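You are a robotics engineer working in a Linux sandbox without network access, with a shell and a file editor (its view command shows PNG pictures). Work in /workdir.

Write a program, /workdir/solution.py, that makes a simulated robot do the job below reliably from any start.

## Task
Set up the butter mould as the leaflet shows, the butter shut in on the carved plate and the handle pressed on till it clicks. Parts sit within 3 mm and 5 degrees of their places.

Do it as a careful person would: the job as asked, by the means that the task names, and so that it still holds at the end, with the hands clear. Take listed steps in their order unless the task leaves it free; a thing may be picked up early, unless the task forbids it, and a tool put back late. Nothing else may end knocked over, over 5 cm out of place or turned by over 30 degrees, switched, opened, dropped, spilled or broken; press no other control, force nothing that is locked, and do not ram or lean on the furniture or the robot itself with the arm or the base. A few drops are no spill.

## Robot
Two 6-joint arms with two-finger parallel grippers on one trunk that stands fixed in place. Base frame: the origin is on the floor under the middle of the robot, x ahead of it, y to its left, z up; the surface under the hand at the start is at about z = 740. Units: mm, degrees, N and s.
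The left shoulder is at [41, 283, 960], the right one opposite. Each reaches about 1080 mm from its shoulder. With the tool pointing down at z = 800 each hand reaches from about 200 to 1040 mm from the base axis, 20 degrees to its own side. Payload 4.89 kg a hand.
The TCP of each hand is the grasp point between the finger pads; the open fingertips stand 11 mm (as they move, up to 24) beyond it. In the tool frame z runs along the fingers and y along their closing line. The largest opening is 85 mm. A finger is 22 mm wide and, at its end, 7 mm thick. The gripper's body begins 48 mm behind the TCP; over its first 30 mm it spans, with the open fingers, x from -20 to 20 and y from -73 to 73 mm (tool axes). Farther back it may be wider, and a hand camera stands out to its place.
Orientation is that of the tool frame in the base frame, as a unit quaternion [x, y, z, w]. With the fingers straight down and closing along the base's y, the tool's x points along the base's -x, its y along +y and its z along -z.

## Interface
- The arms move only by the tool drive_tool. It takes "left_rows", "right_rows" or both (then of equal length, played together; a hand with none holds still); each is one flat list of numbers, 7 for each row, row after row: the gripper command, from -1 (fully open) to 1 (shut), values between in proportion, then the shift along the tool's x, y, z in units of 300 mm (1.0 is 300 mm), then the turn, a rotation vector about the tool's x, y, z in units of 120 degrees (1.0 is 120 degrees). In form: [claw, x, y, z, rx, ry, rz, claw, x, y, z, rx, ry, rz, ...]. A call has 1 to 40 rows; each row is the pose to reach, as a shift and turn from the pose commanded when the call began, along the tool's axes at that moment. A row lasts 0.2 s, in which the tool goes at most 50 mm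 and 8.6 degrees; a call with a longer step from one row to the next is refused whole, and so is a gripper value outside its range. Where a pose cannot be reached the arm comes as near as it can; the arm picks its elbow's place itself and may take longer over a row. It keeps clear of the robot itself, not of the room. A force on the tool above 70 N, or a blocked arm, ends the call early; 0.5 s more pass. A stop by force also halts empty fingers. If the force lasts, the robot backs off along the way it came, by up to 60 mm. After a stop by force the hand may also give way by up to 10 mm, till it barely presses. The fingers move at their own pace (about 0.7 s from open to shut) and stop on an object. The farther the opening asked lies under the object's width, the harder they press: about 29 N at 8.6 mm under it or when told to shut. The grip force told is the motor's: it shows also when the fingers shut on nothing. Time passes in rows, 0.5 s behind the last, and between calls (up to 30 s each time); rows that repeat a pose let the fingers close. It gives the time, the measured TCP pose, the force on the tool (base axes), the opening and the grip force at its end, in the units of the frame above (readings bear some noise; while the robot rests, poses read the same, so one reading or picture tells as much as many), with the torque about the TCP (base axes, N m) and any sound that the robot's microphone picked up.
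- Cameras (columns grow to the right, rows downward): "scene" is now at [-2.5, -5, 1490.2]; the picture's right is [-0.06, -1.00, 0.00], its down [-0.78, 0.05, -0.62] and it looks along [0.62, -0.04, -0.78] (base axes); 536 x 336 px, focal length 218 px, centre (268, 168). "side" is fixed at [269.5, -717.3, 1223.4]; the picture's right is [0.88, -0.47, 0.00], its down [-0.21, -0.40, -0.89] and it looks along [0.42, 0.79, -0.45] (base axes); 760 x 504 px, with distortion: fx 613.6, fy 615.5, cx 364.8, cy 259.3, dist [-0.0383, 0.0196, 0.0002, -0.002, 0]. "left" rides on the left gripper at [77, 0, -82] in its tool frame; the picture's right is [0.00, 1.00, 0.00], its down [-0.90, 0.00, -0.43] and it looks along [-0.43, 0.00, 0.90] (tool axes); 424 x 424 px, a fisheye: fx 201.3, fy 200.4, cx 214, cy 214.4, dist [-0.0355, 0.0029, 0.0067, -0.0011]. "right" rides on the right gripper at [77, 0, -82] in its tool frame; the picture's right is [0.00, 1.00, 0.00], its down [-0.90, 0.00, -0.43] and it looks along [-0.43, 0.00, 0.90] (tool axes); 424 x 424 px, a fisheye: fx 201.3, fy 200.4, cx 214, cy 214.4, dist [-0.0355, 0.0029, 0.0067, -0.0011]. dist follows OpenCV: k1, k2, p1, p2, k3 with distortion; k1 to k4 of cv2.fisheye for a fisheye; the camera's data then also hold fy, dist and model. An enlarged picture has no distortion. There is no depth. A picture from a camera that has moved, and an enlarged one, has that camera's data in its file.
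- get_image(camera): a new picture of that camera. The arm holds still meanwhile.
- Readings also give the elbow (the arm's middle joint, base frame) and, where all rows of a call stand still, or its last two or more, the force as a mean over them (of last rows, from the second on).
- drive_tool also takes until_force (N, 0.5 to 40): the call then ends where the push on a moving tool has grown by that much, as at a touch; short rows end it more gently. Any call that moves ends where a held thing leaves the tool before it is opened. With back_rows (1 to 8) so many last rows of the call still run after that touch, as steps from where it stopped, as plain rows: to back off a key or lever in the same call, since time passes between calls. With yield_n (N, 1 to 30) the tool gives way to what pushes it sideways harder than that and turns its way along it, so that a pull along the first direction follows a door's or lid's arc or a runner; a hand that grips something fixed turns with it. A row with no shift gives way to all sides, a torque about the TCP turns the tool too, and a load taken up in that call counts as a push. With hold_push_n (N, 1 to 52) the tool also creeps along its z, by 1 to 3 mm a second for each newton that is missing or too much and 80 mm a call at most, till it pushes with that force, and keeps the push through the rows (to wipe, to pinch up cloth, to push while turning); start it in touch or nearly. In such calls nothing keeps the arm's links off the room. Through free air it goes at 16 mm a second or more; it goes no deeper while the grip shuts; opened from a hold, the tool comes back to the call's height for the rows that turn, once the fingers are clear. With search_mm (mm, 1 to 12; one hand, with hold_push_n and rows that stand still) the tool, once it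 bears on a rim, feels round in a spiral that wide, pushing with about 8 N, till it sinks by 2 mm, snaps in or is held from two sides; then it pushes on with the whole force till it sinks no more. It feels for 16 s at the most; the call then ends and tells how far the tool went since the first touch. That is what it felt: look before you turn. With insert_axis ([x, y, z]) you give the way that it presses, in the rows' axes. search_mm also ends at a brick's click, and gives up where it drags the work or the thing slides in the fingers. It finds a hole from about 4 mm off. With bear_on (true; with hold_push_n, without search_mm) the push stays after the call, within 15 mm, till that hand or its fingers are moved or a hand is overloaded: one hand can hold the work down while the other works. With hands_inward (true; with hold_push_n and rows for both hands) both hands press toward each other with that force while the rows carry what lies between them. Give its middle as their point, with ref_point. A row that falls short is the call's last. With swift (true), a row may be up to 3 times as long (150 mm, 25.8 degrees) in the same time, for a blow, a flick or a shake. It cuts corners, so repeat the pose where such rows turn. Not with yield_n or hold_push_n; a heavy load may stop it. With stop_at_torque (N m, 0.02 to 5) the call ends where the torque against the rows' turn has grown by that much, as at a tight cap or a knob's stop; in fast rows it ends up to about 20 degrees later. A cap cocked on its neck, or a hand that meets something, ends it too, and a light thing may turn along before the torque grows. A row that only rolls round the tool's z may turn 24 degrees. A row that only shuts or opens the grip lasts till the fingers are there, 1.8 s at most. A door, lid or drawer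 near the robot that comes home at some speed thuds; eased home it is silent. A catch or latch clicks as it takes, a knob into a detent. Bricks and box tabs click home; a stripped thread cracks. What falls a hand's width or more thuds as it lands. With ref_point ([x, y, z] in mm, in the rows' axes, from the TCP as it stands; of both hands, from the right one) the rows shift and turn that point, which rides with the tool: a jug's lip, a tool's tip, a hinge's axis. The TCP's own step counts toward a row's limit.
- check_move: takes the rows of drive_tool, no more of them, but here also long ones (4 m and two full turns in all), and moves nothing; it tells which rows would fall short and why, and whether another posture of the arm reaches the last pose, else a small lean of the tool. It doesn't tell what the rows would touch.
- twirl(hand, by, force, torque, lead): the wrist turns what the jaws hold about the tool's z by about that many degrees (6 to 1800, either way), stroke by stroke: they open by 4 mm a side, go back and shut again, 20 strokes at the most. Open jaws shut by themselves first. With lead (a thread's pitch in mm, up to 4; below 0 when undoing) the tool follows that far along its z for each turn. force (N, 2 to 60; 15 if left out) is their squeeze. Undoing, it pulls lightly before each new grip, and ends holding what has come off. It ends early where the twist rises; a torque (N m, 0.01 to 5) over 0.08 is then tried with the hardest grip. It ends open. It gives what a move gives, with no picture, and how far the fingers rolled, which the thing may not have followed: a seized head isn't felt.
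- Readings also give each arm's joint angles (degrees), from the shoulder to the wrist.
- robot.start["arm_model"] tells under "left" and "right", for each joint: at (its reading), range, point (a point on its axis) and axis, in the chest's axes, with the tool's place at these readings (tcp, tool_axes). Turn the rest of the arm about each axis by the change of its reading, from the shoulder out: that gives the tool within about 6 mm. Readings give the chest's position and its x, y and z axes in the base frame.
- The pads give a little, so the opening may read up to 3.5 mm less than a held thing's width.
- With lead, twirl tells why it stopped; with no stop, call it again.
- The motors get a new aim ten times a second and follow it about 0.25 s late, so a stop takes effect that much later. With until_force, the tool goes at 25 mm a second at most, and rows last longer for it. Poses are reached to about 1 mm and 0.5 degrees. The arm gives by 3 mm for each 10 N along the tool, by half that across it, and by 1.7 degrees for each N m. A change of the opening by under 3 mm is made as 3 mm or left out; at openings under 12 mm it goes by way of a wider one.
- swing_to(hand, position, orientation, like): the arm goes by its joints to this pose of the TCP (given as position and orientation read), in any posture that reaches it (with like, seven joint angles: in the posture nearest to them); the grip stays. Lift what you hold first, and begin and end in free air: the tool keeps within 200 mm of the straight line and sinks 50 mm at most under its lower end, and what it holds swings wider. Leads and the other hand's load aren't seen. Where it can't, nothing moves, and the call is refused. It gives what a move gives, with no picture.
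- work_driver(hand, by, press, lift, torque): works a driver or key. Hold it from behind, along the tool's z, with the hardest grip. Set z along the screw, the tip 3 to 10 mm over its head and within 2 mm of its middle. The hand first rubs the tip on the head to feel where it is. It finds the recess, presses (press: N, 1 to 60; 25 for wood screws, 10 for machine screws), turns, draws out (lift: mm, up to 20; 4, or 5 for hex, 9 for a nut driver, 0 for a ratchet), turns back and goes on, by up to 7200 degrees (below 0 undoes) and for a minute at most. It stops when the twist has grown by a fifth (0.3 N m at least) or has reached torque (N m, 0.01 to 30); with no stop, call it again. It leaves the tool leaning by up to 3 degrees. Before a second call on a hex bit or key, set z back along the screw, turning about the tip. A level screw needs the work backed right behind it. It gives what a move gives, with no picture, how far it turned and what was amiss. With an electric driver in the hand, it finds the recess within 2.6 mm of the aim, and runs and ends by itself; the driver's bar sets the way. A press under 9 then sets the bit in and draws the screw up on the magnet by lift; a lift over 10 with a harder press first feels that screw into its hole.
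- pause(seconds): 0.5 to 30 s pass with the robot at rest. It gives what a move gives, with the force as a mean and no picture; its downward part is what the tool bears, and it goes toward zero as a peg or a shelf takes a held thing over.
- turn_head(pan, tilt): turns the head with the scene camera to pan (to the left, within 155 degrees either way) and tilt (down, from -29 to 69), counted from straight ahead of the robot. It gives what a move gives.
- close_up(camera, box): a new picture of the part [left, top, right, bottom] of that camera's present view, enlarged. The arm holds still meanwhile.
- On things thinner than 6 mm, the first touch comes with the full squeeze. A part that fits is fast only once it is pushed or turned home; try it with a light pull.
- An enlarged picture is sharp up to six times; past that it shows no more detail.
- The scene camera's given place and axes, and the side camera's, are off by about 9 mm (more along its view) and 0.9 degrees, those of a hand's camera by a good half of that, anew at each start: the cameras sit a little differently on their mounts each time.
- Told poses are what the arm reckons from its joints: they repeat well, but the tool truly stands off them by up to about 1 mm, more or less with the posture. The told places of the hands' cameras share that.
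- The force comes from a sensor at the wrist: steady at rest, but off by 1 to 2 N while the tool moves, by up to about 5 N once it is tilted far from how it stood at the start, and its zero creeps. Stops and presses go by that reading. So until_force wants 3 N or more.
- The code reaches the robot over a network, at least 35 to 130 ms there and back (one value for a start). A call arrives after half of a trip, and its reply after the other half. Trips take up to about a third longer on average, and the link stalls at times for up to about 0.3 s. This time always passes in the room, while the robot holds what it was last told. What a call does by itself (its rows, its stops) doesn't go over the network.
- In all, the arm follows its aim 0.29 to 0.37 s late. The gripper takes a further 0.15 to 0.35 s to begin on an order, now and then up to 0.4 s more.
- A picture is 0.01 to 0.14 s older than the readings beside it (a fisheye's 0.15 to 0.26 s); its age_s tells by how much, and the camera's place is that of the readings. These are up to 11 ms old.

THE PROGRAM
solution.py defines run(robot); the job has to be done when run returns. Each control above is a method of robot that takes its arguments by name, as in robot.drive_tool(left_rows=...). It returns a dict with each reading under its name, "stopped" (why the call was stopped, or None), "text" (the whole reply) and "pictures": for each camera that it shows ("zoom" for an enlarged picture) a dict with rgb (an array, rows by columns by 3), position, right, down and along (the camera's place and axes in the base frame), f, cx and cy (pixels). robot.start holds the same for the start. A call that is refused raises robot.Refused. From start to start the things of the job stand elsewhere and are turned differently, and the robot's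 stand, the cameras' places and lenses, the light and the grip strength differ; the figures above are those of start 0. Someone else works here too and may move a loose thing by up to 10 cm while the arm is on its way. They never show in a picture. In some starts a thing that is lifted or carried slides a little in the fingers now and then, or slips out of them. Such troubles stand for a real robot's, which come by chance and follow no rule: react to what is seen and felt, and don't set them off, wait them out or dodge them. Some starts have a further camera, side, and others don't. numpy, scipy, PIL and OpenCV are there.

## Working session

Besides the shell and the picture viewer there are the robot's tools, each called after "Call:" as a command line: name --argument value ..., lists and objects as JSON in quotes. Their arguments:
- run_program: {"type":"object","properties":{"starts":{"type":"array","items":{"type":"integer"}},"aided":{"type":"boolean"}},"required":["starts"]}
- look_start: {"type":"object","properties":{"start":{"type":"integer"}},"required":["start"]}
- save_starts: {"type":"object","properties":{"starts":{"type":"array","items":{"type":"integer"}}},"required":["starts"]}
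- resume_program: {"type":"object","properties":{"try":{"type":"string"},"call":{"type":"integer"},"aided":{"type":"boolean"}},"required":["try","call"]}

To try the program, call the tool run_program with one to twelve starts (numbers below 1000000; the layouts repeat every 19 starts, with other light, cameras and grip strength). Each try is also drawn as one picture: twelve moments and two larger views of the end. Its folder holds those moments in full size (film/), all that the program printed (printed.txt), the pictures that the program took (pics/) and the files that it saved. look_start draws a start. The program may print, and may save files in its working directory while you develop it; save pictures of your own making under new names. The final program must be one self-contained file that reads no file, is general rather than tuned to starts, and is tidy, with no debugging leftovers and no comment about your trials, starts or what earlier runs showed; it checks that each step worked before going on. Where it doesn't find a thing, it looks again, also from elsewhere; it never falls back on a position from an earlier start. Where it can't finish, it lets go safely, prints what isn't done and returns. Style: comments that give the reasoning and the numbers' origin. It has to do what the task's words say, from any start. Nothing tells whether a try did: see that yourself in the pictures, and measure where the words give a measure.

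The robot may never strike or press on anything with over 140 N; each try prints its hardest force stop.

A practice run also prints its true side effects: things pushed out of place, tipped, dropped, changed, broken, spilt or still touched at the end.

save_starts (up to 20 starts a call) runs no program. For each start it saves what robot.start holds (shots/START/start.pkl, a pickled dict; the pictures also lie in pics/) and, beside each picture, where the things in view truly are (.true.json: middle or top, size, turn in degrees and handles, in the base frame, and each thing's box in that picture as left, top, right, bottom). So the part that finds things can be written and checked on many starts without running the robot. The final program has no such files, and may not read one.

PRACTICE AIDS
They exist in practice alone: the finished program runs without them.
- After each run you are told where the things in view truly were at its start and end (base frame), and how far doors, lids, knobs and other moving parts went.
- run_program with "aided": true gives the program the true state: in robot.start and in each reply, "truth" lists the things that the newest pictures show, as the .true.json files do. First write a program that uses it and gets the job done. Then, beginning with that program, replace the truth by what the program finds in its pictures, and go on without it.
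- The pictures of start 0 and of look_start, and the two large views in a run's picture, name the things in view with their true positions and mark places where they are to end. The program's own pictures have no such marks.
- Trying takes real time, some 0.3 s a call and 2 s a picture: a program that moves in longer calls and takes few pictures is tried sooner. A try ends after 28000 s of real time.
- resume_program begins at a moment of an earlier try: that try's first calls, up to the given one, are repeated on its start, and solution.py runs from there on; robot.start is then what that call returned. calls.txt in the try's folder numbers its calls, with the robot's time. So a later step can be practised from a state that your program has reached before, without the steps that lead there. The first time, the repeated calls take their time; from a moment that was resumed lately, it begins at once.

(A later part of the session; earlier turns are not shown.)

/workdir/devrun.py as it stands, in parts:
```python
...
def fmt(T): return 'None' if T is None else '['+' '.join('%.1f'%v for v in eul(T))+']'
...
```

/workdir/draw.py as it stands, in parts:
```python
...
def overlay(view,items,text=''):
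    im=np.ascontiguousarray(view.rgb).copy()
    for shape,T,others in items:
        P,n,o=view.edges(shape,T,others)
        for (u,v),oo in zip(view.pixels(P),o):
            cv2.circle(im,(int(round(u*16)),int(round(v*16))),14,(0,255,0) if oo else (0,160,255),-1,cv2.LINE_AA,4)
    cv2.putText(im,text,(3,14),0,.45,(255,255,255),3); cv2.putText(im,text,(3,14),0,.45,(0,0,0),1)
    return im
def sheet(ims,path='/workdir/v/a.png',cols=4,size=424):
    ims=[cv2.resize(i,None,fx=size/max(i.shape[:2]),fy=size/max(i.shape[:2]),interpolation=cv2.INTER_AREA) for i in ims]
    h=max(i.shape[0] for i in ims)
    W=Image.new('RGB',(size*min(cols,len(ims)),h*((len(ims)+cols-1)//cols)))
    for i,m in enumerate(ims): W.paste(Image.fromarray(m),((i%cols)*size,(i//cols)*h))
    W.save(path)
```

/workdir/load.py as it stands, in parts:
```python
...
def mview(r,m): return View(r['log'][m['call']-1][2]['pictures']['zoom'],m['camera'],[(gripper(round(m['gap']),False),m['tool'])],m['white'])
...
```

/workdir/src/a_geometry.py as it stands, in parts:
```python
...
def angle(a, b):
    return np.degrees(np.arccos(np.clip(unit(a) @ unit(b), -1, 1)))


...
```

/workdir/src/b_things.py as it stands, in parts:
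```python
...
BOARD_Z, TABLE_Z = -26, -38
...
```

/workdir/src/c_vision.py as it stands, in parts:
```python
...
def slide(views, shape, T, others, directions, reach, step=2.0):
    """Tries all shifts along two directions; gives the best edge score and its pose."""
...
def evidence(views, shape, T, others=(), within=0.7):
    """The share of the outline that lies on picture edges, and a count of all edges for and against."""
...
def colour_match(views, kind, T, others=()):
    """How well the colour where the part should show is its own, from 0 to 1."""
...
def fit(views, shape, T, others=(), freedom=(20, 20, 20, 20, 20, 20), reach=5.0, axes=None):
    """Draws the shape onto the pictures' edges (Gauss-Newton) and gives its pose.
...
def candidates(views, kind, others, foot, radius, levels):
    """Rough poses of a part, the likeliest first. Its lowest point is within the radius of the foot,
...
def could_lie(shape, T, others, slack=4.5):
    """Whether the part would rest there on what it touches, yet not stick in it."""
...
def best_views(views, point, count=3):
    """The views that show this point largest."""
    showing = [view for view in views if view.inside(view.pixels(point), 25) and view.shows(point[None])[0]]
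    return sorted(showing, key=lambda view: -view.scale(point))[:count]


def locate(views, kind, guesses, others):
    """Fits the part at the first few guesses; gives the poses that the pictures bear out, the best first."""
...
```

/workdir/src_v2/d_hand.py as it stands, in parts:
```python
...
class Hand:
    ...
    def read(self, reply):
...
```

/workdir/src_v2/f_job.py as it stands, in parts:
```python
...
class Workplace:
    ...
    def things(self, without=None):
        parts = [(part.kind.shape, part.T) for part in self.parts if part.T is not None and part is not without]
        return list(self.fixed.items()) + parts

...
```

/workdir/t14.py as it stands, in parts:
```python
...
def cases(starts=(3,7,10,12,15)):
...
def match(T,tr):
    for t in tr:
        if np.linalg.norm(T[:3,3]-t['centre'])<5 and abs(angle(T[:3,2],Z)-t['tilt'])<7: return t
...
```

```bash
cd /workdir && cat src/f_job.py src/g_work.py
```

```text
# ---------------------------------------------------------------- knowing where things are

BEARINGS = (-35, 35)        # degrees; two views this far apart fix a part's height and tilt


@dataclass(eq=False)
class Part:
    kind: Kind
    seat: np.ndarray             # in the slab's frame
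    T: np.ndarray = None         # where it was last seen
    done: bool = False


def ring(centre, radius):
    return centre + radius * np.array([turn(Z, degrees) @ X for degrees in range(0, 360, 30)])


class Workplace:
    """The two hands and what is known of the things on the table."""

    def __init__(self, robot):
        self.robot = robot
        self.hands = [Hand(robot, "left"), Hand(robot, "right")]
        self.parts = [Part(kind, seat) for kind, seat in STEPS]
        self.slab, self.fixed, self.busy = None, {}, None

    def things(self, without=None):
        parts = [(part.kind.shape, part.T) for part in self.parts if part.T is not None and part is not without]
        return list(self.fixed.items()) + parts

    def call_out(self, hand):
        """Only one hand is over the table at a time."""
        if self.busy not in (None, hand):
            self.park(self.busy)
        self.busy = hand

    def travel(self, hand, goal):
        self.call_out(hand)
        way = Room(self.things(hand.load)).route(hand, goal)
        hand.go(*way, step=25 if hand.load and hand.load.kind.soft else 45)

    def park(self, hand):
        """High up before its own shoulder, a hand is clear of the table and of the other arm's work."""
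        self.busy = None
        self.travel(hand, pose((450, hand.side * 400, 1100), DOWN))
        self.busy = None

    def hands_for(self, point):
        """Both hands, the one on that side first; in the middle the one that is already out."""
        return sorted(self.hands, key=lambda hand: -hand.side * point[1] - 150 * (hand is self.busy))

    def look(self, centre, radius, bearings, hands=None):
        """Pictures of the ring about the centre, from above and from each of these bearings."""
        room, views = Room(self.things()), []
        for bearing in bearings:
            # 15 degrees of pitch swing the fingers out of the picture; more of it lengthens the reach.
            for rise, yaw, pitch, hand in itertools.product((0, 50, 110), (bearing, bearing / 3), (15, 30),
                                                            hands or self.hands_for(centre)):
                R = tool_down(yaw, pitch)
                eye = centre + (140 + radius + rise) * (turn(Z, yaw) @ (-np.tan(np.radians(pitch + 13)), 0, 1))
                T = pose(eye - R @ hand.mount[:3, 3], R)
                if room.admits(hand, T) and not room.touches(gripper(85), T, 25):
                    hand.asked = 85
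                    self.travel(hand, T)
                    views.append(hand.view(ring(centre, radius + 25)))
                    break
        return views

    # ---- the slab and the cameras

    def slab_guesses(self):
        """Where the slab may be by the head camera; if it isn't there, the head looks about."""
        for head in (None, (0, 55), (30, 50), (-30, 50)):
            if head:
                self.robot.turn_head(pan=head[0], tilt=head[1])
            picture = self.robot.get_image(camera="scene")["pictures"]["scene"]
            view = View(picture, pose(picture["position"], camera_axes(picture)))
            # The table is at about 740, and the slab lies on a board of 12 mm.
            yield from candidates([view], MARBLE_SLAB, (650, 0), 450, [752], MARBLE_SLAB.rests)[:2]

    def find_slab(self):
        """Finds the slab, and by it how each hand's camera sits on its mount and what it takes for white."""
        for guess in self.slab_guesses():
            views = [view.only(WHITE) for view in self.look(guess[:3, 3], 160, (0,))]
            for rough in candidates(views, MARBLE_SLAB, guess[:3, 3], 80, [752], MARBLE_SLAB.rests)[:1]:
                rough = rough if rough[0, 0] > 0 else rough @ pose(R=turn(Z, 180))
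                slab = fit(views, SLAB, rough, freedom=(10, 10, 10, 0.5, 0.5, 5), reach=25)
                if support(views, SLAB, slab, within=3) > 0.5:
                    yaw = np.degrees(np.arctan2(slab[1, 0], slab[0, 0]))
                    self.furnish(pose((*slab[:2, 3], rough[2, 3]), turn(Z, yaw)))
                    if all(self.calibrate(hand) for hand in sorted(self.hands, key=lambda h: h is not self.busy)):
                        return
        raise Trouble("the slab was not found")

    def calibrate(self, hand):
        """Three yaws part the camera's shift from its tilt. Over the slab, its flanks can't mislead the fit."""
        views = []
        for yaw, pitch, height in ((75 * hand.side, -25, 190), (0, 12, 160), (-75 * hand.side, 12, 180)):
            R = tool_down(yaw, pitch)
            eye = self.slab[:3, 3] + (-30, -40 * np.sin(np.radians(yaw)), height)
            self.travel(hand, pose(eye - R @ hand.told_mount[:3, 3], R))
            views.append(hand.view(SLAB.around(self.slab, 20), hand.told_mount))
        error, slab = fit_mount(views, self.slab)
        if support(views, SLAB, slab) < 0.8:
            return False
        marble = apply(slab, grid((-50, 50), np.arange(-80, 81, 4), (0,)))
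        hand.white = np.median(np.vstack([sample(view.rgb, view.pixels(marble)[None])[0] for view in views]), 0)
        hand.mount, hand.slab = hand.told_mount @ error, slab
        self.furnish(slab)
        return True

    def furnish(self, slab):
        """The slab and the room that is to be kept free about it, till board and leaflet have been seen."""
        self.slab = slab
        self.fixed = {shape: slab @ pose(place) for shape, place in (
            (SLAB, (0, 0, 0)), (TABLE, (0, 0, TABLE_Z)), (BOARD, (50, 0, TABLE_Z)),
            (LEAFLET, (270, 0, TABLE_Z)), (COUNTER, (370, -628, TABLE_Z)))}

    def sight_slab(self, hand, views, others):
        """Each posture has its own error of about 1 mm, so a part is set against the slab in the same pictures."""
        others = [thing for thing in others if thing[0] is not SLAB]
        slab = fit(views, SLAB, hand.slab, others, freedom=(3, 3, 0.5, 0.05, 0.05, 1), reach=4)
        slab = slab if support(views, SLAB, slab, others) > 0.5 else hand.slab
        for part in self.parts:
            if part.done:
                part.T = slab @ inv(self.slab) @ part.T
        self.slab = self.fixed[SLAB] = slab

    # ---- the parts

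    def survey(self, bearings):
        """Pictures of the table's four quarters, each by the hand on its side."""
        views = []
        for hand in sorted(self.hands, key=lambda hand: hand is not self.busy):
            for x, order in ((-150, 1), (100, -1)):
                views += self.look(apply(self.slab, (x, hand.side * 150, BOARD_Z)), 165, bearings[::order], [hand])
        return views

    def take_stock(self):
        """Where everything is, roughly; the parts are looked at closely when their turn comes."""
        views = self.survey(BEARINGS)
        for shape, reach, yaws in ((BOARD, 60, (-3, 0, 3)), (LEAFLET, 110, range(-12, 13, 3))):
            _, T = max((slide(views, shape, self.fixed[shape] @ pose(R=turn(Z, yaw)), (), (X, Y), reach, 5)
                        for yaw in yaws), key=lambda pair: pair[0])
            T = fit(views, shape, T, freedom=(9, 9, 0.1, 0.02, 0.02, 3), reach=6)
            if support(views, shape, T, within=2.5) > 0.35:
                self.fixed[shape] = T
        self.fixed.update({rack: self.fixed[BOARD] @ T for rack, T in RACKS.items()})
        walls = [part for part in self.parts if part.kind in (LONG_SIDE, SHORT_END)]
        for part, slot in zip(walls, SLOTS):
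            part.T = self.fixed[BOARD] @ slot
        for part in self.parts:
            if part not in walls:
                guesses = self.guesses(part, views, self.slab[:3, 3], 330, (TABLE_Z, BOARD_Z), part.kind.rests)
                part.T = locate(views, part.kind, guesses, self.things(part))

    def guesses(self, part, views, centre, radius, levels, rests):
        return candidates(views, part.kind, centre, radius, self.slab[2, 3] + np.array(levels), rests)

    def inspect(self, part, rough, bearings, rests):
        """Looks closely at where the part should be; tells whether it is there."""
        kind, others = part.kind, self.things(part)
        part.T = rough
        views = self.look(rough[:3, 3], np.linalg.norm(kind.shape.points, axis=1).max(), bearings)
        part.T = None
        T = fit(views, kind.shape, slide(views, kind.shape, rough, others, (X, Y), 6)[1], others, reach=3)
        if certainty(views, kind, T, others) < 1.1 or not could_lie(kind.shape, T, others):
            foot = apply(rough, kind.shape.points)[:, 2].min() - self.slab[2, 3]
            levels = [level for level in LEVELS if abs(level - foot) < 15] or [foot]
            T = locate(views, kind, [rough] + self.guesses(part, views, rough[:3, 3], 25, levels, rests), others)
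        if T is None or certainty(views, kind, T, others) < 0.85:
            return False
        if kind.round:
            # Its spin can't be seen; the grips count on a level y axis.
            y = unit(np.cross(Z + 1e-3 * X, T[:3, 2]))
            T = pose(T[:3, 3], np.c_[np.cross(y, T[:3, 2]), y, T[:3, 2]])
        if np.linalg.norm((T - self.slab)[:2, 3]) < 70:
            self.sight_slab(self.busy, views, others + [(kind.shape, T)])
        part.T = T
        return True

    def find(self, part):
        """Looks at the part closely. If it is not where it was: around there, then over the whole table."""
        kind, last, wrong = part.kind, part.T, []
        if last is not None and could_lie(kind.shape, last, self.things(part)):
            if self.inspect(part, last, BEARINGS, kind.rests):
                return
        part.T = None
        leaning = [(turn(Y, b) @ turn(X, a), 360) for a in range(0, 360, 45) for b in (0, 45) if b or a % 90]
        for bearings, rests in ((BEARINGS, kind.rests), ((-75, 0, 75), kind.rests + leaning)):
            for near in (True, False)[last is None:]:
                if near:
                    centre = np.r_[last[:2, 3], self.slab[2, 3] + BOARD_Z]
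                    views = self.look(centre, 150, bearings)
                    guesses = self.guesses(part, views, centre, 150, LEVELS, rests)
                else:
                    views = self.survey(bearings)
                    guesses = self.guesses(part, views, self.slab[:3, 3], 330, LEVELS[:3], rests)
                for _ in range(2):
                    guesses = [T for T in guesses if all(np.linalg.norm((T - U)[:2, 3]) > 15 for U in wrong)]
                    rough = locate(views, kind, guesses, self.things(part))
                    if rough is None:
                        break
                    if self.inspect(part, rough, bearings, rests):
                        return
                    wrong.append(rough)
            wrong.clear()
        raise Trouble(f"the {kind.name} was not found")

    def free_spots(self, part):
        """Level places with room for the hand about them, the roomiest and nearest first."""
        spots = apply(self.slab, grid(np.arange(-260, 150, 30), np.arange(-230, 231, 30), (BOARD_Z - 1,)))
        outside = (np.abs(apply(inv(self.fixed[BOARD]), spots)[:, :2]) - (150, 300)).max(1)
        spots[:, 2] += np.where(outside < 0, 1, 1 + TABLE_Z - BOARD_Z)
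        others = [apply(T, shape.points) for shape, T in self.things(part) if shape not in (TABLE, BOARD)]
        room = cKDTree(np.vstack(others)[:, :2]).query(spots[:, :2])[0]
        room = np.minimum(room, np.abs(outside) + 30)
        # At 600 mm from the robot the hand can lean every way.
        cost = (np.maximum(130 - room, 0) * 4 + np.abs(np.linalg.norm(spots[:, :2], axis=1) - 600)
                + 0.3 * np.linalg.norm(spots - part.T[:3, 3], axis=1))
        return [spots[i] for i in np.argsort(cost) if room[i] > 80][:8]


# ---------------------------------------------------------------- the job

# A long side has half a mm of play lengthwise. If one corner catches the groove's end, it turns in the fingers
# and jams. So it dips the other corner in first, slides that to its end of the groove, and only then comes level.
CORNER = pose((-75, 0, -34))
DIP = [CORNER @ pose((along, 0, up), turn(Y, -tilt)) @ inv(CORNER)
       for along, up, tilt in ((4, 15, 4), (4, 5, 4), (-2, 5, 4), (-2, 5, 0), (0, 4, 0))]


class Job(Workplace):
    """Puts the parts in their seats, in the leaflet's order."""

    clicked = False

    def seat_of(self, part):
        """In the base frame. The presser has 1 mm of play, and the handle has to follow it."""
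        if part.kind is PRESSER_HANDLE:
            presser = self.parts[self.parts.index(part) - 1]
            return moved(self.slab @ part.seat, (presser.T - self.slab @ presser.seat)[:3, 3] * (1, 1, 0))
        return self.slab @ part.seat

    def in_seat(self, part, higher=0.0):
        """Within the task's 3 mm and 5 degrees, less a little for what the pictures may be off."""
        error = inv(self.slab @ part.seat) @ part.T
        degrees = (angle(error[:3, 2], Z) if part.kind.round
                   else min(apart(error, pose(R=R))[1] for R in part.kind.likenesses()))
        return np.linalg.norm(error[:2, 3]) < 2.7 and -3 < error[2, 3] < 3 + higher and degrees < 4.5

    def planner(self, part):
        return Planner(part.kind, part.T, self.seat_of(part), Room(self.things(part)), self.free_spots(part))

    def plan(self, part):
        for transfer in itertools.islice(self.planner(part).transfers(self.hands_for(part.T[:3, 3])), 40):
            self.call_out(transfer.hand)
            if transfer.hand.can_follow(backed(transfer.pick, APPROACH), transfer.pick):
                return transfer
        raise Trouble(f"there is no way to take the {part.kind.name}")

    # ---- taking

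    def pick_up(self, part, transfer):
        hand, kind, others = transfer.hand, part.kind, self.things(part)
        hand.asked, part.T = transfer.opening, transfer.pick @ transfer.held
        self.travel(hand, backed(transfer.pick, APPROACH))
        # The last look is by the hand that grips, and shows whether the part has been moved meanwhile.
        views = [hand.view(kind.shape.around(part.T, 10))]
        T = fit(views, kind.shape, part.T, others, (2, 2, 1, 1, 1, 0.01 if kind.round else 1.5), 4, np.eye(3))
        if certainty(views, kind, T, others) < 0.85:
            raise Trouble(f"the {kind.name} is no longer where it was")
        part.T, pick = T, T @ inv(transfer.held)
        if hand.feel(backed(pick, APPROACH - 8), pick, newtons=8, step=5):
            if apart(hand.pose, pick)[0] > 3:
                raise Trouble(f"the fingers met something on their way to the {kind.name}")
            hand.go(backed(hand.aim, 3), rest=False)
        if kind.soft:
            hand.grip_softly(transfer.width, transfer.span)
        else:
            hand.grip(0)
        if not hand.holds() or not transfer.width - 4.5 < hand.gap < transfer.span + 3:
            raise Trouble(f"the fingers did not close on the {kind.name} as they should")
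        hand.load, hand.held = part, transfer.held
        hand.go(moved(hand.aim, LIFT * Z), step=12)
        self.sight_load(hand, transfer.roll)

    def sight_load(self, hand, roll=0):
        """Finds how the part sits in the fingers. Between the pads it can only slide and turn in their plane,
        unless they met it askew by this roll, which their squeeze may have undone."""
        part = hand.load
        shape, others = part.kind.shape, self.things(part)
        if part.kind.soft and abs(hand.gap - 45) < 4:
            shape = butter(hand.gap)         # it is as narrow as the fingers squeeze it
        views = [hand.view(shape.around(hand.pose @ hand.held, 15))]
        tool, (place, R) = hand.pose, (hand.held[:3, 3], hand.held[:3, :3])
        starts = (tool @ pose(R=turn(Y, pitch)) @ pose(place, turn(X, share * roll) @ R)
                  for pitch in (0, -4, 4, -8, 8, -13, 13, -19, 19) for share in ((0, 0.5, 1) if roll else (0,)))
        slid = sorted((slide(views, shape, T, others, tool[:3, [0, 2]].T, 14) for T in starts), key=lambda s: -s[0])
        freedom = (5, 0.7, 5, 1, 6, 1) if abs(R[1]).max() > 0.997 and not roll else (5, 3, 5, 8, 6, 3)
        fits = [fit(views, shape, T, others, freedom, 3, tool[:3, :3])
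                for T in (tool @ hand.held, *(T for _, T in slid[:3]))]
        # A slide is the exception, so it has to show in more edges than the pose as it was.
        T = max(fits, key=lambda T: evidence(views, shape, T, others)[1] - 0.5 * sum(apart(T, fits[0])))
        if support(views, shape, T, others) < 0.45:
            raise Trouble(f"the {part.kind.name} is not in the fingers as it was")
        part.T, hand.held = T, inv(tool) @ T

    # ---- setting down

    def carry(self, hand, to_seat, up):
        """Takes the load to over its seat or a free spot, and gives the pose that it is to have there."""
        kind = hand.load.kind
        goal = next(self.planner(hand.load).goals(hand, to_seat, up, hand.held, hand.gap, hand.aim, SLACK), None)
        if goal is None:
            raise Trouble(f"the {kind.name} can't be set down as it is held")
        self.travel(hand, moved(goal @ inv(hand.held), (to_seat * kind.entry + HOVER) * Z))
        return goal

    def set_down(self, hand, up):
        """Sets the load on a free spot, with this side up."""
        part, goal = hand.load, self.carry(hand, False, up)
        with suppress(Trouble):
            self.sight_load(hand)
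        place = goal @ inv(hand.held)
        fall = self.planner(part).fall(place, hand.gap, 3 * SLACK) or 0
        # Butter would be dented by a push that the wrist can feel, so it goes by sight alone.
        hand.feel(moved(place, (fall + (0.5 if part.kind.soft else -3)) * Z), newtons=4)
        part.T = goal
        hand.let_go()

    def insert(self, hand, up):
        """Lowers the load into its seat by sight, and tries again from just above if it stops short."""
        part, kind = hand.load, hand.load.kind
        way_round = inv(self.seat_of(part)) @ self.carry(hand, True, up)

        def sight():
            """The tool's pose with the part in its seat."""
            self.sight_load(hand)
            self.sight_slab(hand, [hand.view(SLAB.around(self.slab, 6))], self.things())
            return self.seat_of(part) @ way_round @ inv(hand.held)

        place = sight()
        # Slots and chamfers catch a part from 2 mm off, so these nudges cover errors of twice that.
        for nudge in ((0, 0, 0), (0, 0, 0), (1.5, 1.5, 0), (-1.5, -1.5, 0), (1.5, -1.5, 0), (-1.5, 1.5, 0)):
            above = moved(place, (kind.entry + 6) * Z)
            hand.go(moved(hand.aim, max(0, above[2, 3] - hand.aim[2, 3]) * Z), above, step=15)
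            place = moved(sight(), nudge)
            fall = self.planner(part).fall(place, hand.gap, kind.fall + SLACK)
            if fall is None:
                break
            way = ([place @ hand.held @ T @ inv(hand.held) for T in DIP] if kind is LONG_SIDE
                   else [moved(place, (kind.entry + 3) * Z)])
            # The butter and what goes on top of it are only laid down; the rest is pushed home.
            hand.feel(*way, moved(place, (fall if kind.fall else -2.5) * Z),
                      newtons=4 if kind.fall or kind.round else 10)
            place = sight()
            if self.in_seat(part, higher=fall + 1.5 * kind.round):
                part.T = self.seat_of(part) @ way_round
                return hand.let_go()
        raise Trouble(f"the {kind.name} did not go into its seat")

    def recover(self):
        """After a trouble: sets down what is still held, and takes the hand back into free air."""
        hand = self.busy
        if hand is None:
            return
        with suppress(Trouble):
            if hand.load:
                hand.go(moved(hand.aim, HOVER * Z), step=15)
                self.set_down(hand, resting_side(hand.load.kind, hand.load.T[2, :3]))
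                return
        with suppress(Trouble):
            if hand.load:
                hand.feel(moved(hand.aim, ((self.slab - hand.aim)[2, 3] + TABLE_Z) * Z), newtons=4)
        with suppress(Trouble):
            hand.let_go()

    # ---- the whole

    def put_in(self, part):
        """Looks, takes and sets down, till the part is seen in its seat. An overturned wall needs four rounds."""
        part.done = False
        for _ in range(12):
            self.find(part)
            # Before it clicks, the handle stands 1.5 mm higher on its peg.
            if self.in_seat(part, higher=1.5 * part.kind.round):
                part.done = True
                return
            try:
                transfer = self.plan(part)
                self.pick_up(part, transfer)
                (self.insert if transfer.to_seat else self.set_down)(transfer.hand, transfer.up)
            except Trouble as trouble:
                print(f"Looking again, as {trouble}.")
                self.recover()
        raise Trouble(f"the {part.kind.name} could not be put in its seat")

    def press(self, handle):
        """The click takes 17 N. Butter gives way to that slowly, so the press is a short one with shut fingers.

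        The arm gives 3 mm for each 10 N and lags its aim, hence the depth that is asked."""
        above = pose(handle.T[:3, 3] + (21 + tip_reach(0) + 12) * Z, DOWN)
        hand = self.hands_for(above[:3, 3])[0]
        hand.asked = 0
        self.travel(hand, above)
        for depth in (18, 21, 24):
            if not hand.feel(moved(above, -18 * Z), newtons=3, step=2):
                break
            hand.settle()
            touch = moved(above, (hand.pose - above)[2, 3] * Z)
            hand.drive([moved(touch, -depth * Z)] * 2 + [moved(touch, Z)] * 3)
            self.clicked = "snap" in hand.reply["text"]
            hand.go(above, step=15)
            if self.clicked:
                return
        raise Trouble("the handle did not click")

    def astray(self):
        """The parts that are put in and in sight, but no longer in their seats."""
        views = self.look(apply(self.slab, (0, 0, 45)), 80, BEARINGS)
        self.sight_slab(self.busy, views, self.things())
        astray = []
        for part in self.parts:
            if part.done and part.kind not in (CARVED_PLATE, BUTTER_PAT):
                shape, others = part.kind.shape, self.things(part)
                part.T = fit(views, shape, part.T, others, (2, 2, 2, 2, 2, 2), 3)
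                if support(views, shape, part.T, others) < 0.4 or not self.in_seat(part):
                    astray.append(part)
        return astray

    def work(self):
        for hand in self.hands:
            self.park(hand)
        self.find_slab()
        self.take_stock()
        for part in self.parts:
            if part.kind is BUTTER_PAT:
                # This is the last moment at which a wall can still be put right.
                for wall in self.astray():
                    self.put_in(wall)
            self.put_in(part)
        self.press(self.parts[-1])
        for part in self.astray():
            part.done = False

    def finish(self):
        """Leaves the hands empty and clear, and tells what is not done."""
        if self.busy:
            if self.busy.load:
                self.recover()
            with suppress(Trouble):
                self.park(self.busy)
        undone = [f"the {part.kind.name} is not in its seat" for part in self.parts if not part.done]
        undone += [] if self.clicked else ["the handle is not pressed on"]
        print(f"Not done: {'; '.join(undone)}." if undone else "The mould is set up and the handle has clicked.")


def run(robot):
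    job = Job(robot)
    try:
        job.work()
    except (Trouble, robot.Refused) as trouble:
        print(f"Stopping, as {trouble}.")
    job.finish()
```

```bash
cd /workdir && cat t14.py load.py devrun.py exp6.py ed.py chk.py draw.py build.py; nproc; free -g
```

```text
# search on forced drops
exec(open('load.py').read())
import warnings; warnings.simplefilter('ignore')
def cases(starts=(3,7,10,12,15)):
  for s in starts:
    r=rec(f'026_start{s}'); known={}
    for d in [m for m in r['marks'] if m['tag']=='dropped']:
        i=d['i']; ms=[m for m in r['marks'] if m['tag']=='drop%d'%i]
        j=job_at(r,ms[0]['call']); p=j.parts[i]
        tr={}
        for m in ms:
            for t in r['log'][m['call']-1][2].get('truth',[]):
                if t['name']==NAMES[p.kind.name]: tr[tuple(t['centre'])]=t
        yield s,i,r,j,p,ms,d['last'],list(tr.values())
def match(T,tr):
    for t in tr:
        if np.linalg.norm(T[:3,3]-t['centre'])<5 and abs(angle(T[:3,2],Z)-t['tilt'])<7: return t
if __name__=='__main__':
  ims=[]; sel=sys.argv[1:]
  for s,i,r,j,p,ms,last,tr in cases(sorted({int(a.split(':')[0]) for a in sel}) or (3,7,10,12,15)):
    if sel and f'{s}:{i}' not in sel and str(s) not in sel: continue
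    vs=[mview(r,m) for m in ms[2:]]; o=j.things(p)
    tr=[t for t in tr if not any(q.T is not None and np.linalg.norm(q.T[:3,3]-t['centre'])<4 for q in j.parts)]
    t0=time.process_time(); G=list(itertools.islice(candidates(vs,p.kind,o,np.r_[last[:2,3],j.slab[2,3]+TABLE_Z],150,8),300)); t1=time.process_time()
    rank=next((k for k,T in enumerate([T for T in G if could_lie(p.kind.shape,T,o,10)]) if any(np.linalg.norm(T[:3,3]-t['centre'])<12 and abs(angle(T[:3,2],Z)-t['tilt'])<16 for t in tr)),None)
    F=locate(vs,p.kind,iter(G),o); t2=time.process_time()
    ok=[match(T,tr) is not None for T in F]
    print(s,i,p.kind.name,'rank',rank,'ok',''.join('x+'[k] for k in ok),'%.0f+%.0f s'%(t1-t0,t2-t1),eul(F[0]) if F else None,'' if ok and ok[0] else [(t['centre'],t['yaw'],t['tilt']) for t in tr],flush=True)
    if not(ok and ok[0]): ims+=[overlay(v,[(p.kind.shape,F[0] if F else G[0],o)],f'{s}:{i}') for v in vs]
  if ims: sheet(ims[:18],cols=6,size=330)
import pickle,time,glob,sys
for f in sorted(glob.glob('/workdir/src/*.py')): exec(open(f).read())
from draw import *
np.set_printoptions(precision=2,suppress=True,linewidth=200)
def eul(T): return np.r_[T[:3,3],Rotation.from_matrix(T[:3,:3]).as_euler('xyz',degrees=True)]
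def rec(n): return pickle.load(open(glob.glob(f'/workdir/runs/{n}*/rec.pkl')[0],'rb'))
def mview(r,m): return View(r['log'][m['call']-1][2]['pictures']['zoom'],m['camera'],[(gripper(round(m['gap']),False),m['tool'])],m['white'])
import json
def truth(s):
    d={}
    for f in glob.glob(f'/workdir/shots/{s%19}/pics/*.true.json'):
        j=json.load(open(f)); j=j if isinstance(j,list) else j.get('things',j)
        for t in j: d[t['name']]=t
    return d
NAMES={'carved plate':'carved plate','long side':'long mould side','short end':'short mould end','butter':'cold butter pat','presser':'mould presser','handle':'presser handle'}
def offline_job(r):
    j=Job.__new__(Job); j.parts=[Part(k,s) for k,s in STEPS]; j.busy=None
    j.furnish([m for m in r['marks'] if m['tag']=='state'][0]['slab'])
    return j
def job_at(r,call):
    j=offline_job(r); st=[m for m in r['marks'] if m['tag']=='state'][0]; j.fixed[BOARD],j.fixed[LEAFLET]=st['fixed']
    j.fixed.update({rack: j.fixed[BOARD] @ T for rack, T in RACKS.items()})
    m=[m for m in r['marks'] if m.get('call')==call][0]
    for p,T in zip(j.parts,m['parts']): p.T=T
    j.slab=j.fixed[SLAB]=m['slab']
    return j
def views_at(r,*calls): return [mview(r,m) for m in r['marks'] if m.get('call') in calls]
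def eul(T): return np.r_[T[:3,3],Rotation.from_matrix(T[:3,:3]).as_euler('xyz',degrees=True)]
def fmt(T): return 'None' if T is None else '['+' '.join('%.1f'%v for v in eul(T))+']'
np.set_printoptions(precision=2,suppress=True,linewidth=200)
import time, traceback
_view=Hand.view
def view(self,*a,**k):
    v=_view(self,*a,**k); self.robot.marks.append(dict(tag=self.robot.tag,call=len(self.robot.log),camera=v.camera,tool=v.hand[0][1],gap=self.gap,white=self.white,name=self.name,held=self.held,
        parts=[None if p.T is None else p.T.copy() for p in JOB[0].parts],slab=JOB[0].slab)); return v
Hand.view=view
JOB=[]; LAST={}
def _log(job,*a):
    r=job.robot; print('%3d %5.0f'%(len(r.log),r.clock),*a)
def _wrap(name,after=None):
    f=getattr(Job,name)
    def g(self,*a,**k):
        old=self.robot.tag; self.robot.tag=old+'/'+name; t=time.process_time(); LAST.clear() if name in('inspect','sight_load','sight_slab') else 0
        try:
            out=f(self,*a,**k)
            if after: _log(self,name,after(self,out,*a),'cpu %.0f'%(time.process_time()-t))
            return out
        except Trouble as e:
            _log(self,name,'TROUBLE',e,_last()); NT[0]+=1
            if NT[0]>LIMIT: raise Enough()
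            raise
        finally: self.robot.tag=old
    setattr(Job,name,g)
def _spy(name):
    f=globals()[name]
    def g(*a,**k):
        out=f(*a,**k); LAST[name[:3]]=round(float(out),2); return out
    globals()[name]=g
_spy('support'); _spy('colour_match')
_cm=colour_match
def colour_match(views,kind,T,others=()):
    LAST['_']=(views,kind,T,others); return _cm(views,kind,T,others)
def _last():
    d=dict(LAST)
    if '_' in d:
        views,kind,T,o=d.pop('_'); P=apply(T,kind.shape.core); c=[]
        for v in views:
            Q=P[v.shows(P,o)]
            if len(Q): c+=list(np.log(sample(blur(v.rgb.astype(np.float32),1),v.pixels(Q)[None])[0]/v.white+.01))
        if c:
            c=np.array(c); d['rgb']=' '.join('%.2f'%x for x in np.percentile(np.c_[c[:,0]-c[:,1],c[:,2]-c[:,1],c[:,1]],[15,85],axis=0).T.ravel())
    return d
class Enough(Exception): pass
NT=[0]; LIMIT=5
def _rel(j,p): 
    if p.T is None: return 'None'
    e=inv(j.slab@p.seat)@p.T
    return 'seat'+fmt(e) if np.linalg.norm(e[:2,3])<25 else fmt(p.T)
_wrap('calibrate',lambda j,o,h:f'{h.name} {o} {fmt(inv(h.told_mount)@h.mount)} slab {fmt(j.slab)} white {h.white}')
def _stock(j,o):
    j.robot.marks.append(dict(tag='state',slab=j.slab,fixed=[j.fixed[BOARD],j.fixed[LEAFLET]]))
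    return f'board {fmt(inv(j.slab)@j.fixed[BOARD])} leaflet {fmt(inv(j.slab)@j.fixed[LEAFLET])} '+' '.join(p.kind.name+fmt(p.T) for p in j.parts if p.kind not in(LONG_SIDE,SHORT_END))
_wrap('take_stock',_stock)
_wrap('inspect',lambda j,o,p,*a:f'{p.kind.name} {o} {_rel(j,p)} {_last()}')
_wrap('find')
_wrap('plan',lambda j,t,p:f'{t.hand.name} seat={t.to_seat} up={t.up} roll={t.roll} w={t.width} open={t.opening} lean={angle(t.pick[:3,2],-Z):.0f} yaw={yaw_of(t.pick):.0f} held={fmt(t.held)}')
_wrap('pick_up',lambda j,o,p,t:f'gap {t.hand.gap} {t.hand.squeeze} N')
_wrap('sight_load',lambda j,o,h,*a:f'held {fmt(h.held)} {_rel(j,h.load)} {_last()} F {h.reply[h.name+"_force"][2]} sq {h.squeeze}')
_wrap('sight_slab',lambda j,o,h,*a:f'{fmt(inv(h.slab)@j.slab)} {_last()}' )
_wrap('insert',lambda *a:''); _wrap('set_down',lambda *a:''); _wrap('recover',lambda *a:''); _wrap('press',lambda j,*a:j.clicked)
_wrap('astray',lambda j,o:[p.kind.name for p in o]+[_rel(j,p) for p in j.parts if p.done])
_init=Job.__init__
def init(self,robot): JOB[:]=[self]; _init(self,robot)
Job.__init__=init
_run=run
def run(robot):
    import harness
    robot=harness.Rec(robot); robot.tag=''
    try: (globals().get('job') or _run)(robot)
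    except Exception: print(traceback.format_exc())
    robot.save()
LIMIT=99
def job(robot):
    j=Job(robot); rng=np.random.default_rng(int(abs(robot.start['left_position'][0]*10+robot.start['right_position'][1]*10)))
    for h in j.hands: j.park(h)
    j.find_slab(); j.take_stock()
    for i in ([1,4,2,3] if rng.random()<.5 else [3,1,4,2])+[0,6,7]:
        part=j.parts[i]
        try:
            if not j.inspect(part,part.T,BEARINGS,part.kind.rests): part.T=None; continue
            t=j.plan(part); j.pick_up(part,t); hand=t.hand
            goal=next(j.planner(part).goals(hand,t.to_seat,t.up,hand.held,hand.gap,hand.aim,SLACK))
            way=Room(j.things(part)).route(hand,moved(goal@inv(hand.held),(part.kind.entry+HOVER)*Z))
            poses=[T for a,b in zip([hand.aim]+way,way) for T in line(a,b)+[b]][:16]
            k=int(rng.integers(0,max(1,int(len(poses)*.6)))); poses=poses[:k+4]
            rows=hand.rows(poses[:k]); hand.asked=40 if i in(1,2,3,4) else 75; rows+=hand.rows(poses[k:])
            hand.load=None; hand.aim=poses[-1]; hand.read(robot.drive_tool(**{hand.name+'_rows':rows})); hand.at_rest=False
            last=poses[min(k+1,len(poses)-1)]@hand.held; part.T=None
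            hand.go(moved(hand.aim,60*Z))
            centre=np.r_[last[:2,3],j.slab[2,3]+BOARD_Z]
            robot.tag='drop%d'%i; robot.marks.append(dict(tag='dropped',i=i,last=last))
            j.look(centre,150,(-35,35,75,0,-75)); robot.tag=''
            print('dropped',i,k,fmt(last),[(t['centre'],t['yaw'],t['tilt']) for t in robot.log[-1][2].get('truth',[]) if part.kind.name.split()[-1] in t['name'].split()[-1]])
        except (Trouble,StopIteration) as e:
            print('skip',i,e); j.recover()
def sub(f,a,b):
    import glob
    f=glob.glob('/workdir/src/%s*'%f)[0] if len(f)==1 else f
    s=open(f).read(); assert s.count(a)==1,(f,a,s.count(a)); open(f,'w').write(s.replace(a,b))
# chk.py run...: summary of logs
import sys,glob,re
for n in sys.argv[1:]:
    f=glob.glob(f'/workdir/runs/{n}*/printed.txt')[0]; print('==',f)
    for l in open(f):
        l=l.rstrip()
        if re.search(r'sight_slab \[|pick_up gap|(insert|recover|set_down)  cpu|^Looking',l): continue
        m=re.search(r"'sup': ([\d.]+)",l); c=re.search(r"'col': ([\d.]+)",l)
        if 'TROUBLE' not in l and m and float(m[1])>=0.85 and not(c and float(c[1])<0.7) and re.search(r'sight_load|inspect .* seat\[',l): continue
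        print(l[:230])
import numpy as np, cv2
from PIL import Image
def overlay(view,items,text=''):
    im=np.ascontiguousarray(view.rgb).copy()
    for shape,T,others in items:
        P,n,o=view.edges(shape,T,others)
        for (u,v),oo in zip(view.pixels(P),o):
            cv2.circle(im,(int(round(u*16)),int(round(v*16))),14,(0,255,0) if oo else (0,160,255),-1,cv2.LINE_AA,4)
    cv2.putText(im,text,(3,14),0,.45,(255,255,255),3); cv2.putText(im,text,(3,14),0,.45,(0,0,0),1)
    return im
def sheet(ims,path='/workdir/v/a.png',cols=4,size=424):
    ims=[cv2.resize(i,None,fx=size/max(i.shape[:2]),fy=size/max(i.shape[:2]),interpolation=cv2.INTER_AREA) for i in ims]
    h=max(i.shape[0] for i in ims)
    W=Image.new('RGB',(size*min(cols,len(ims)),h*((len(ims)+cols-1)//cols)))
    for i,m in enumerate(ims): W.paste(Image.fromarray(m),((i%cols)*size,(i//cols)*h))
    W.save(path)
import sys,glob
extra=sys.argv[1:]
s=''.join(open(f).read() for f in sorted(glob.glob('/workdir/src/*.py')))
if extra: s+="\nimport sys; sys.path.insert(0,'/workdir')\n"+''.join(open(f).read() for f in extra)
open('/workdir/solution.py','w').write(s)
2
               total        used        free      shared  buff/cache   available
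Mem:               3           0           3           0           0           3
Swap:              0           0           0
```

```bash
cd /workdir && python3 -m cProfile -s tottime t14.py 10:3 10:2 2>&1 | head -40
```

```text
10 3 short end rank 1 ok xx 24+3 s [ 728.97  254.18  805.7    55.05  -23.94 -120.09] [([626.0, 120.0, 806.0], -43.0, 0)]
10 2 long side rank 0 ok xx 50+5 s [538.78 248.32 786.59  12.64   0.24  88.43] [([545.0, 248.0, 786.0], -90.0, 0), ([688.0, 131.0, 764.0], -71.0, 88)]
         15064043 function calls (15048486 primitive calls) in 82.675 seconds

   Ordered by: internal time

   ncalls  tottime  percall  cumtime  percall filename:lineno(function)
      602   41.040    0.068   72.109    0.120 <string>:323(candidates)
   403305    4.332    0.000    4.332    0.000 {method 'reduce' of 'numpy.ufunc' objects}
   200855    3.400    0.000    7.656    0.000 <string>:292(edges)
  2906846    1.907    0.000    1.907    0.000 {method 'reshape' of 'numpy.ndarray' objects}
    62769    1.626    0.000    2.214    0.000 _index_tricks_impl.py:344(__getitem__)
     2112    1.389    0.001    3.219    0.002 <string>:222(hidden)
    21816    1.375    0.000    1.375    0.000 {method 'argsort' of 'numpy.ndarray' objects}
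     2756    1.313    0.000    1.313    0.000 {remap}
    21818    1.248    0.000    3.815    0.000 _arraysetops_impl.py:348(_unique1d)
     1879    1.103    0.001    3.939    0.002 <string>:212(depth_in)
    46387    1.100    0.000    1.122    0.000 <string>:46(apply)
   226560    1.009    0.000    2.045    0.000 _linalg.py:2623(norm)
    58130    0.793    0.000    1.664    0.000 _linalg.py:557(inv)
    22306    0.754    0.000    0.754    0.000 {method 'argmax' of 'numpy.ndarray' objects}
     4755    0.728    0.000    1.311    0.000 <string>:10(project)
    13672    0.689    0.000    2.752    0.000 <string>:34(untwist)
   190951    0.673    0.000    6.542    0.000 <string>:71(alike)
    94311    0.613    0.000    0.854    0.000 numeric.py:1420(normalize_axis_tuple)
    21818    0.607    0.000    7.314    0.000 _arraysetops_impl.py:145(unique)
    13674    0.538    0.000    1.064    0.000 numeric.py:2373(isclose)
   105230    0.526    0.000    0.526    0.000 {method 'astype' of 'numpy.ndarray' objects}
   227417    0.485    0.000    0.485    0.000 {method 'round' of 'numpy.ndarray' objects}
      100    0.447    0.004    2.274    0.023 <string>:283(agreed)
    73817    0.438    0.000    0.438    0.000 {built-in method numpy.zeros}
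    47109    0.435    0.000    1.509    0.000 numeric.py:1482(moveaxis)
       12    0.417    0.035    0.417    0.035 {method 'encode' of 'ImagingEncoder' objects}
    49804    0.412    0.000    0.557    0.000 _twodim_base_impl.py:176(eye)
    21816    0.410    0.000    0.480    0.000 _internal.py:450(_promote_fields)
    21816    0.395    0.000    1.738    0.000 <string>:305(index)
   285737    0.394    0.000    1.647    0.000 fromnumeric.py:51(_wrapfunc)
   218609    0.379    0.000    0.379    0.000 {method 'dot' of 'numpy.ndarray' objects}
   442918    0.369    0.000    0.370    0.000 {built-in method builtins.getattr}
   218708    0.340    0.000    0.340    0.000 {method 'ravel' of 'numpy.ndarray' objects}
```

View /workdir/v/a.png

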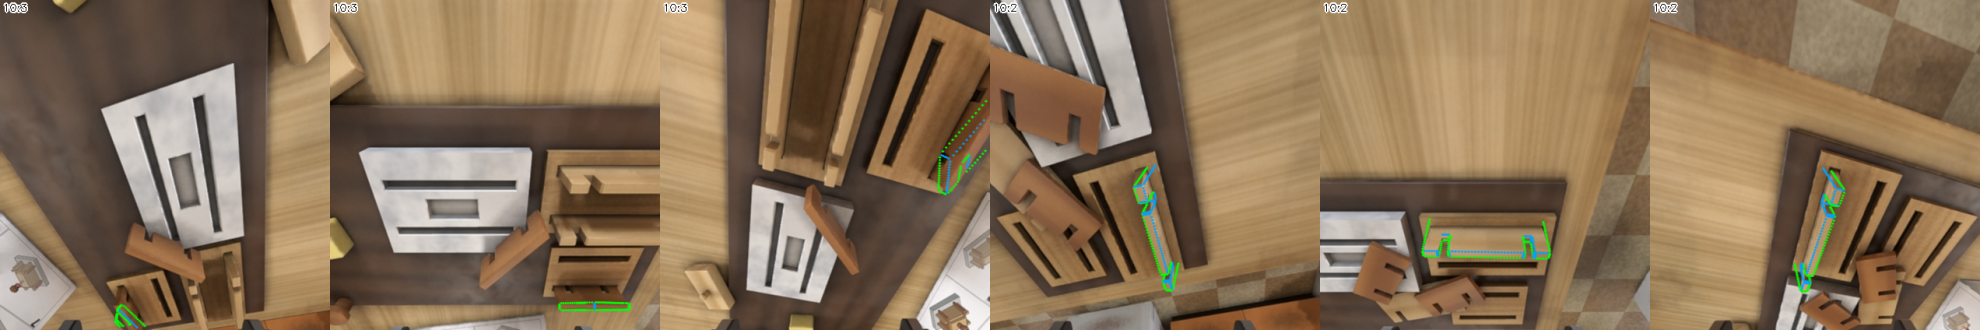

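```bash
cd /workdir && cat > t15.py <<'E'
# cache candidates for locate tuning
exec(open('t14.py').read().split("if __name__")[0])
import os
out={}
for s,i,r,j,p,ms,last,tr in cases([int(a) for a in sys.argv[1:]]):
    vs=[mview(r,m) for m in ms[2:]]; o=j.things(p)
    t0=time.process_time(); G=list(itertools.islice(candidates(vs,p.kind,o,np.r_[last[:2,3],j.slab[2,3]+TABLE_Z],150,8),300))
    pickle.dump(G,open(f'/tmp/cand_{s}_{i}.pkl','wb')); print(s,i,time.process_time()-t0,flush=True)
E
(OMP_NUM_THREADS=1 python3 t15.py 10 3 > /tmp/a.txt &  OMP_NUM_THREADS=1 python3 t15.py 7 12 15 > /tmp/b.txt; wait); cat /tmp/a.txt /tmp/b.txt
```

```text
10 3 21.870255842
10 1 35.728039487
10 4 17.861963952000004
10 2 43.622973163
10 0 20.019477962999986
10 6 15.995006164999978
3 3 23.48610845899998
3 1 40.71708694399999
3 4 20.859928076000017
3 2 41.894473988000016
3 0 19.849774413999967
3 6 14.305083016000026
7 3 21.563687545999997
7 1 34.825303811
7 4 17.457305841999997
7 2 42.734325478
7 0 15.614818686999982
7 6 18.40841619400001
12 3 25.006214485000015
12 1 41.90716462900002
12 4 20.711855423999992
12 2 41.09065521699998
12 0 16.004846631999953
12 6 15.446168535000027
15 3 16.008459074999962
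15 1 30.642296545000022
15 4 14.88879294100002
15 2 29.866933939999967
15 0 12.561797968999997
15 6 12.413155116999974
```

```bash
cd /workdir && cat > t16.py <<'E'
# locate on cached candidates
exec(open('t14.py').read().split("if __name__")[0])
sel=[a for a in sys.argv[1:] if a!='-v']; V='-v' in sys.argv; ims=[]
for s,i,r,j,p,ms,last,tr in cases(sorted({int(a.split(':')[0]) for a in sel}) or (3,7,10,12,15)):
    if sel and f'{s}:{i}' not in sel and str(s) not in sel: continue
    vs=[mview(r,m) for m in ms[2:]]; o=j.things(p); sh=p.kind.shape
    tr=[t for t in tr if not any(q.T is not None and np.linalg.norm(q.T[:3,3]-t['centre'])<4 for q in j.parts)]
    G=pickle.load(open(f'/tmp/cand_{s}_{i}.pkl','rb'))
    near_truth=lambda T:any(np.linalg.norm(T[:3,3]-t['centre'])<12 and abs(angle(T[:3,2],Z)-t['tilt'])<16 for t in tr)
    r0=next((k for k,T in enumerate(G) if near_truth(T)),None)
    L=[T for T in G if could_lie(sh,T,o,10)]
    rank=next((k for k,T in enumerate(L) if near_truth(T)),None)
    t1=time.process_time(); F=locate(vs,p.kind,iter(G),o); t2=time.process_time()
    ok=[match(T,tr) is not None for T in F]
    print(s,i,p.kind.name,'rank',r0,rank,'ok',''.join('x+'[k] for k in ok),'%.0f s'%(t2-t1),fmt(F[0]) if F else None,'' if ok and ok[0] else [(t['centre'],t['yaw'],t['tilt']) for t in tr],flush=True)
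    if V:
        for T0 in L[:8]:
            near=best_views(vs,T0[:3,3]); T=fit(near,sh,slide(near,sh,T0,o,(X,Y),6)[1],o,reach=4)
            print('   ',fmt(T0),'->',fmt(T),len(near),'sup %.2f ev %.0f col %.2f'%(*evidence(near,sh,T,o),colour_match(near,p.kind,T,o)),could_lie(sh,T,o),match(T,tr) is not None)
    if not(ok and ok[0]): ims+=[overlay(v,[(sh,F[0] if F else G[0],o)],f'{s}:{i}') for v in vs]
if ims: sheet(ims[:24],cols=6,size=330)
E
python3 t16.py; python3 t16.py 10:3 10:2 -v
```

```text
Traceback (most recent call last):
  File "/workdir/t16.py", line 15, in <module>
    print(s,i,p.kind.name,'rank',r0,rank,'ok',''.join('x+'[k] for k in ok),'%.0f s'%(t2-t1),fmt(F[0]) if F else None,'' if ok and ok[0] else [(t['centre'],t['yaw'],t['tilt']) for t in tr],flush=True)
                                                                                            ^^^
NameError: name 'fmt' is not defined. Did you mean: 'fit'?
Traceback (most recent call last):
  File "/workdir/t16.py", line 15, in <module>
    print(s,i,p.kind.name,'rank',r0,rank,'ok',''.join('x+'[k] for k in ok),'%.0f s'%(t2-t1),fmt(F[0]) if F else None,'' if ok and ok[0] else [(t['centre'],t['yaw'],t['tilt']) for t in tr],flush=True)
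                                                                                            ^^^
NameError: name 'fmt' is not defined. Did you mean: 'fit'?
```

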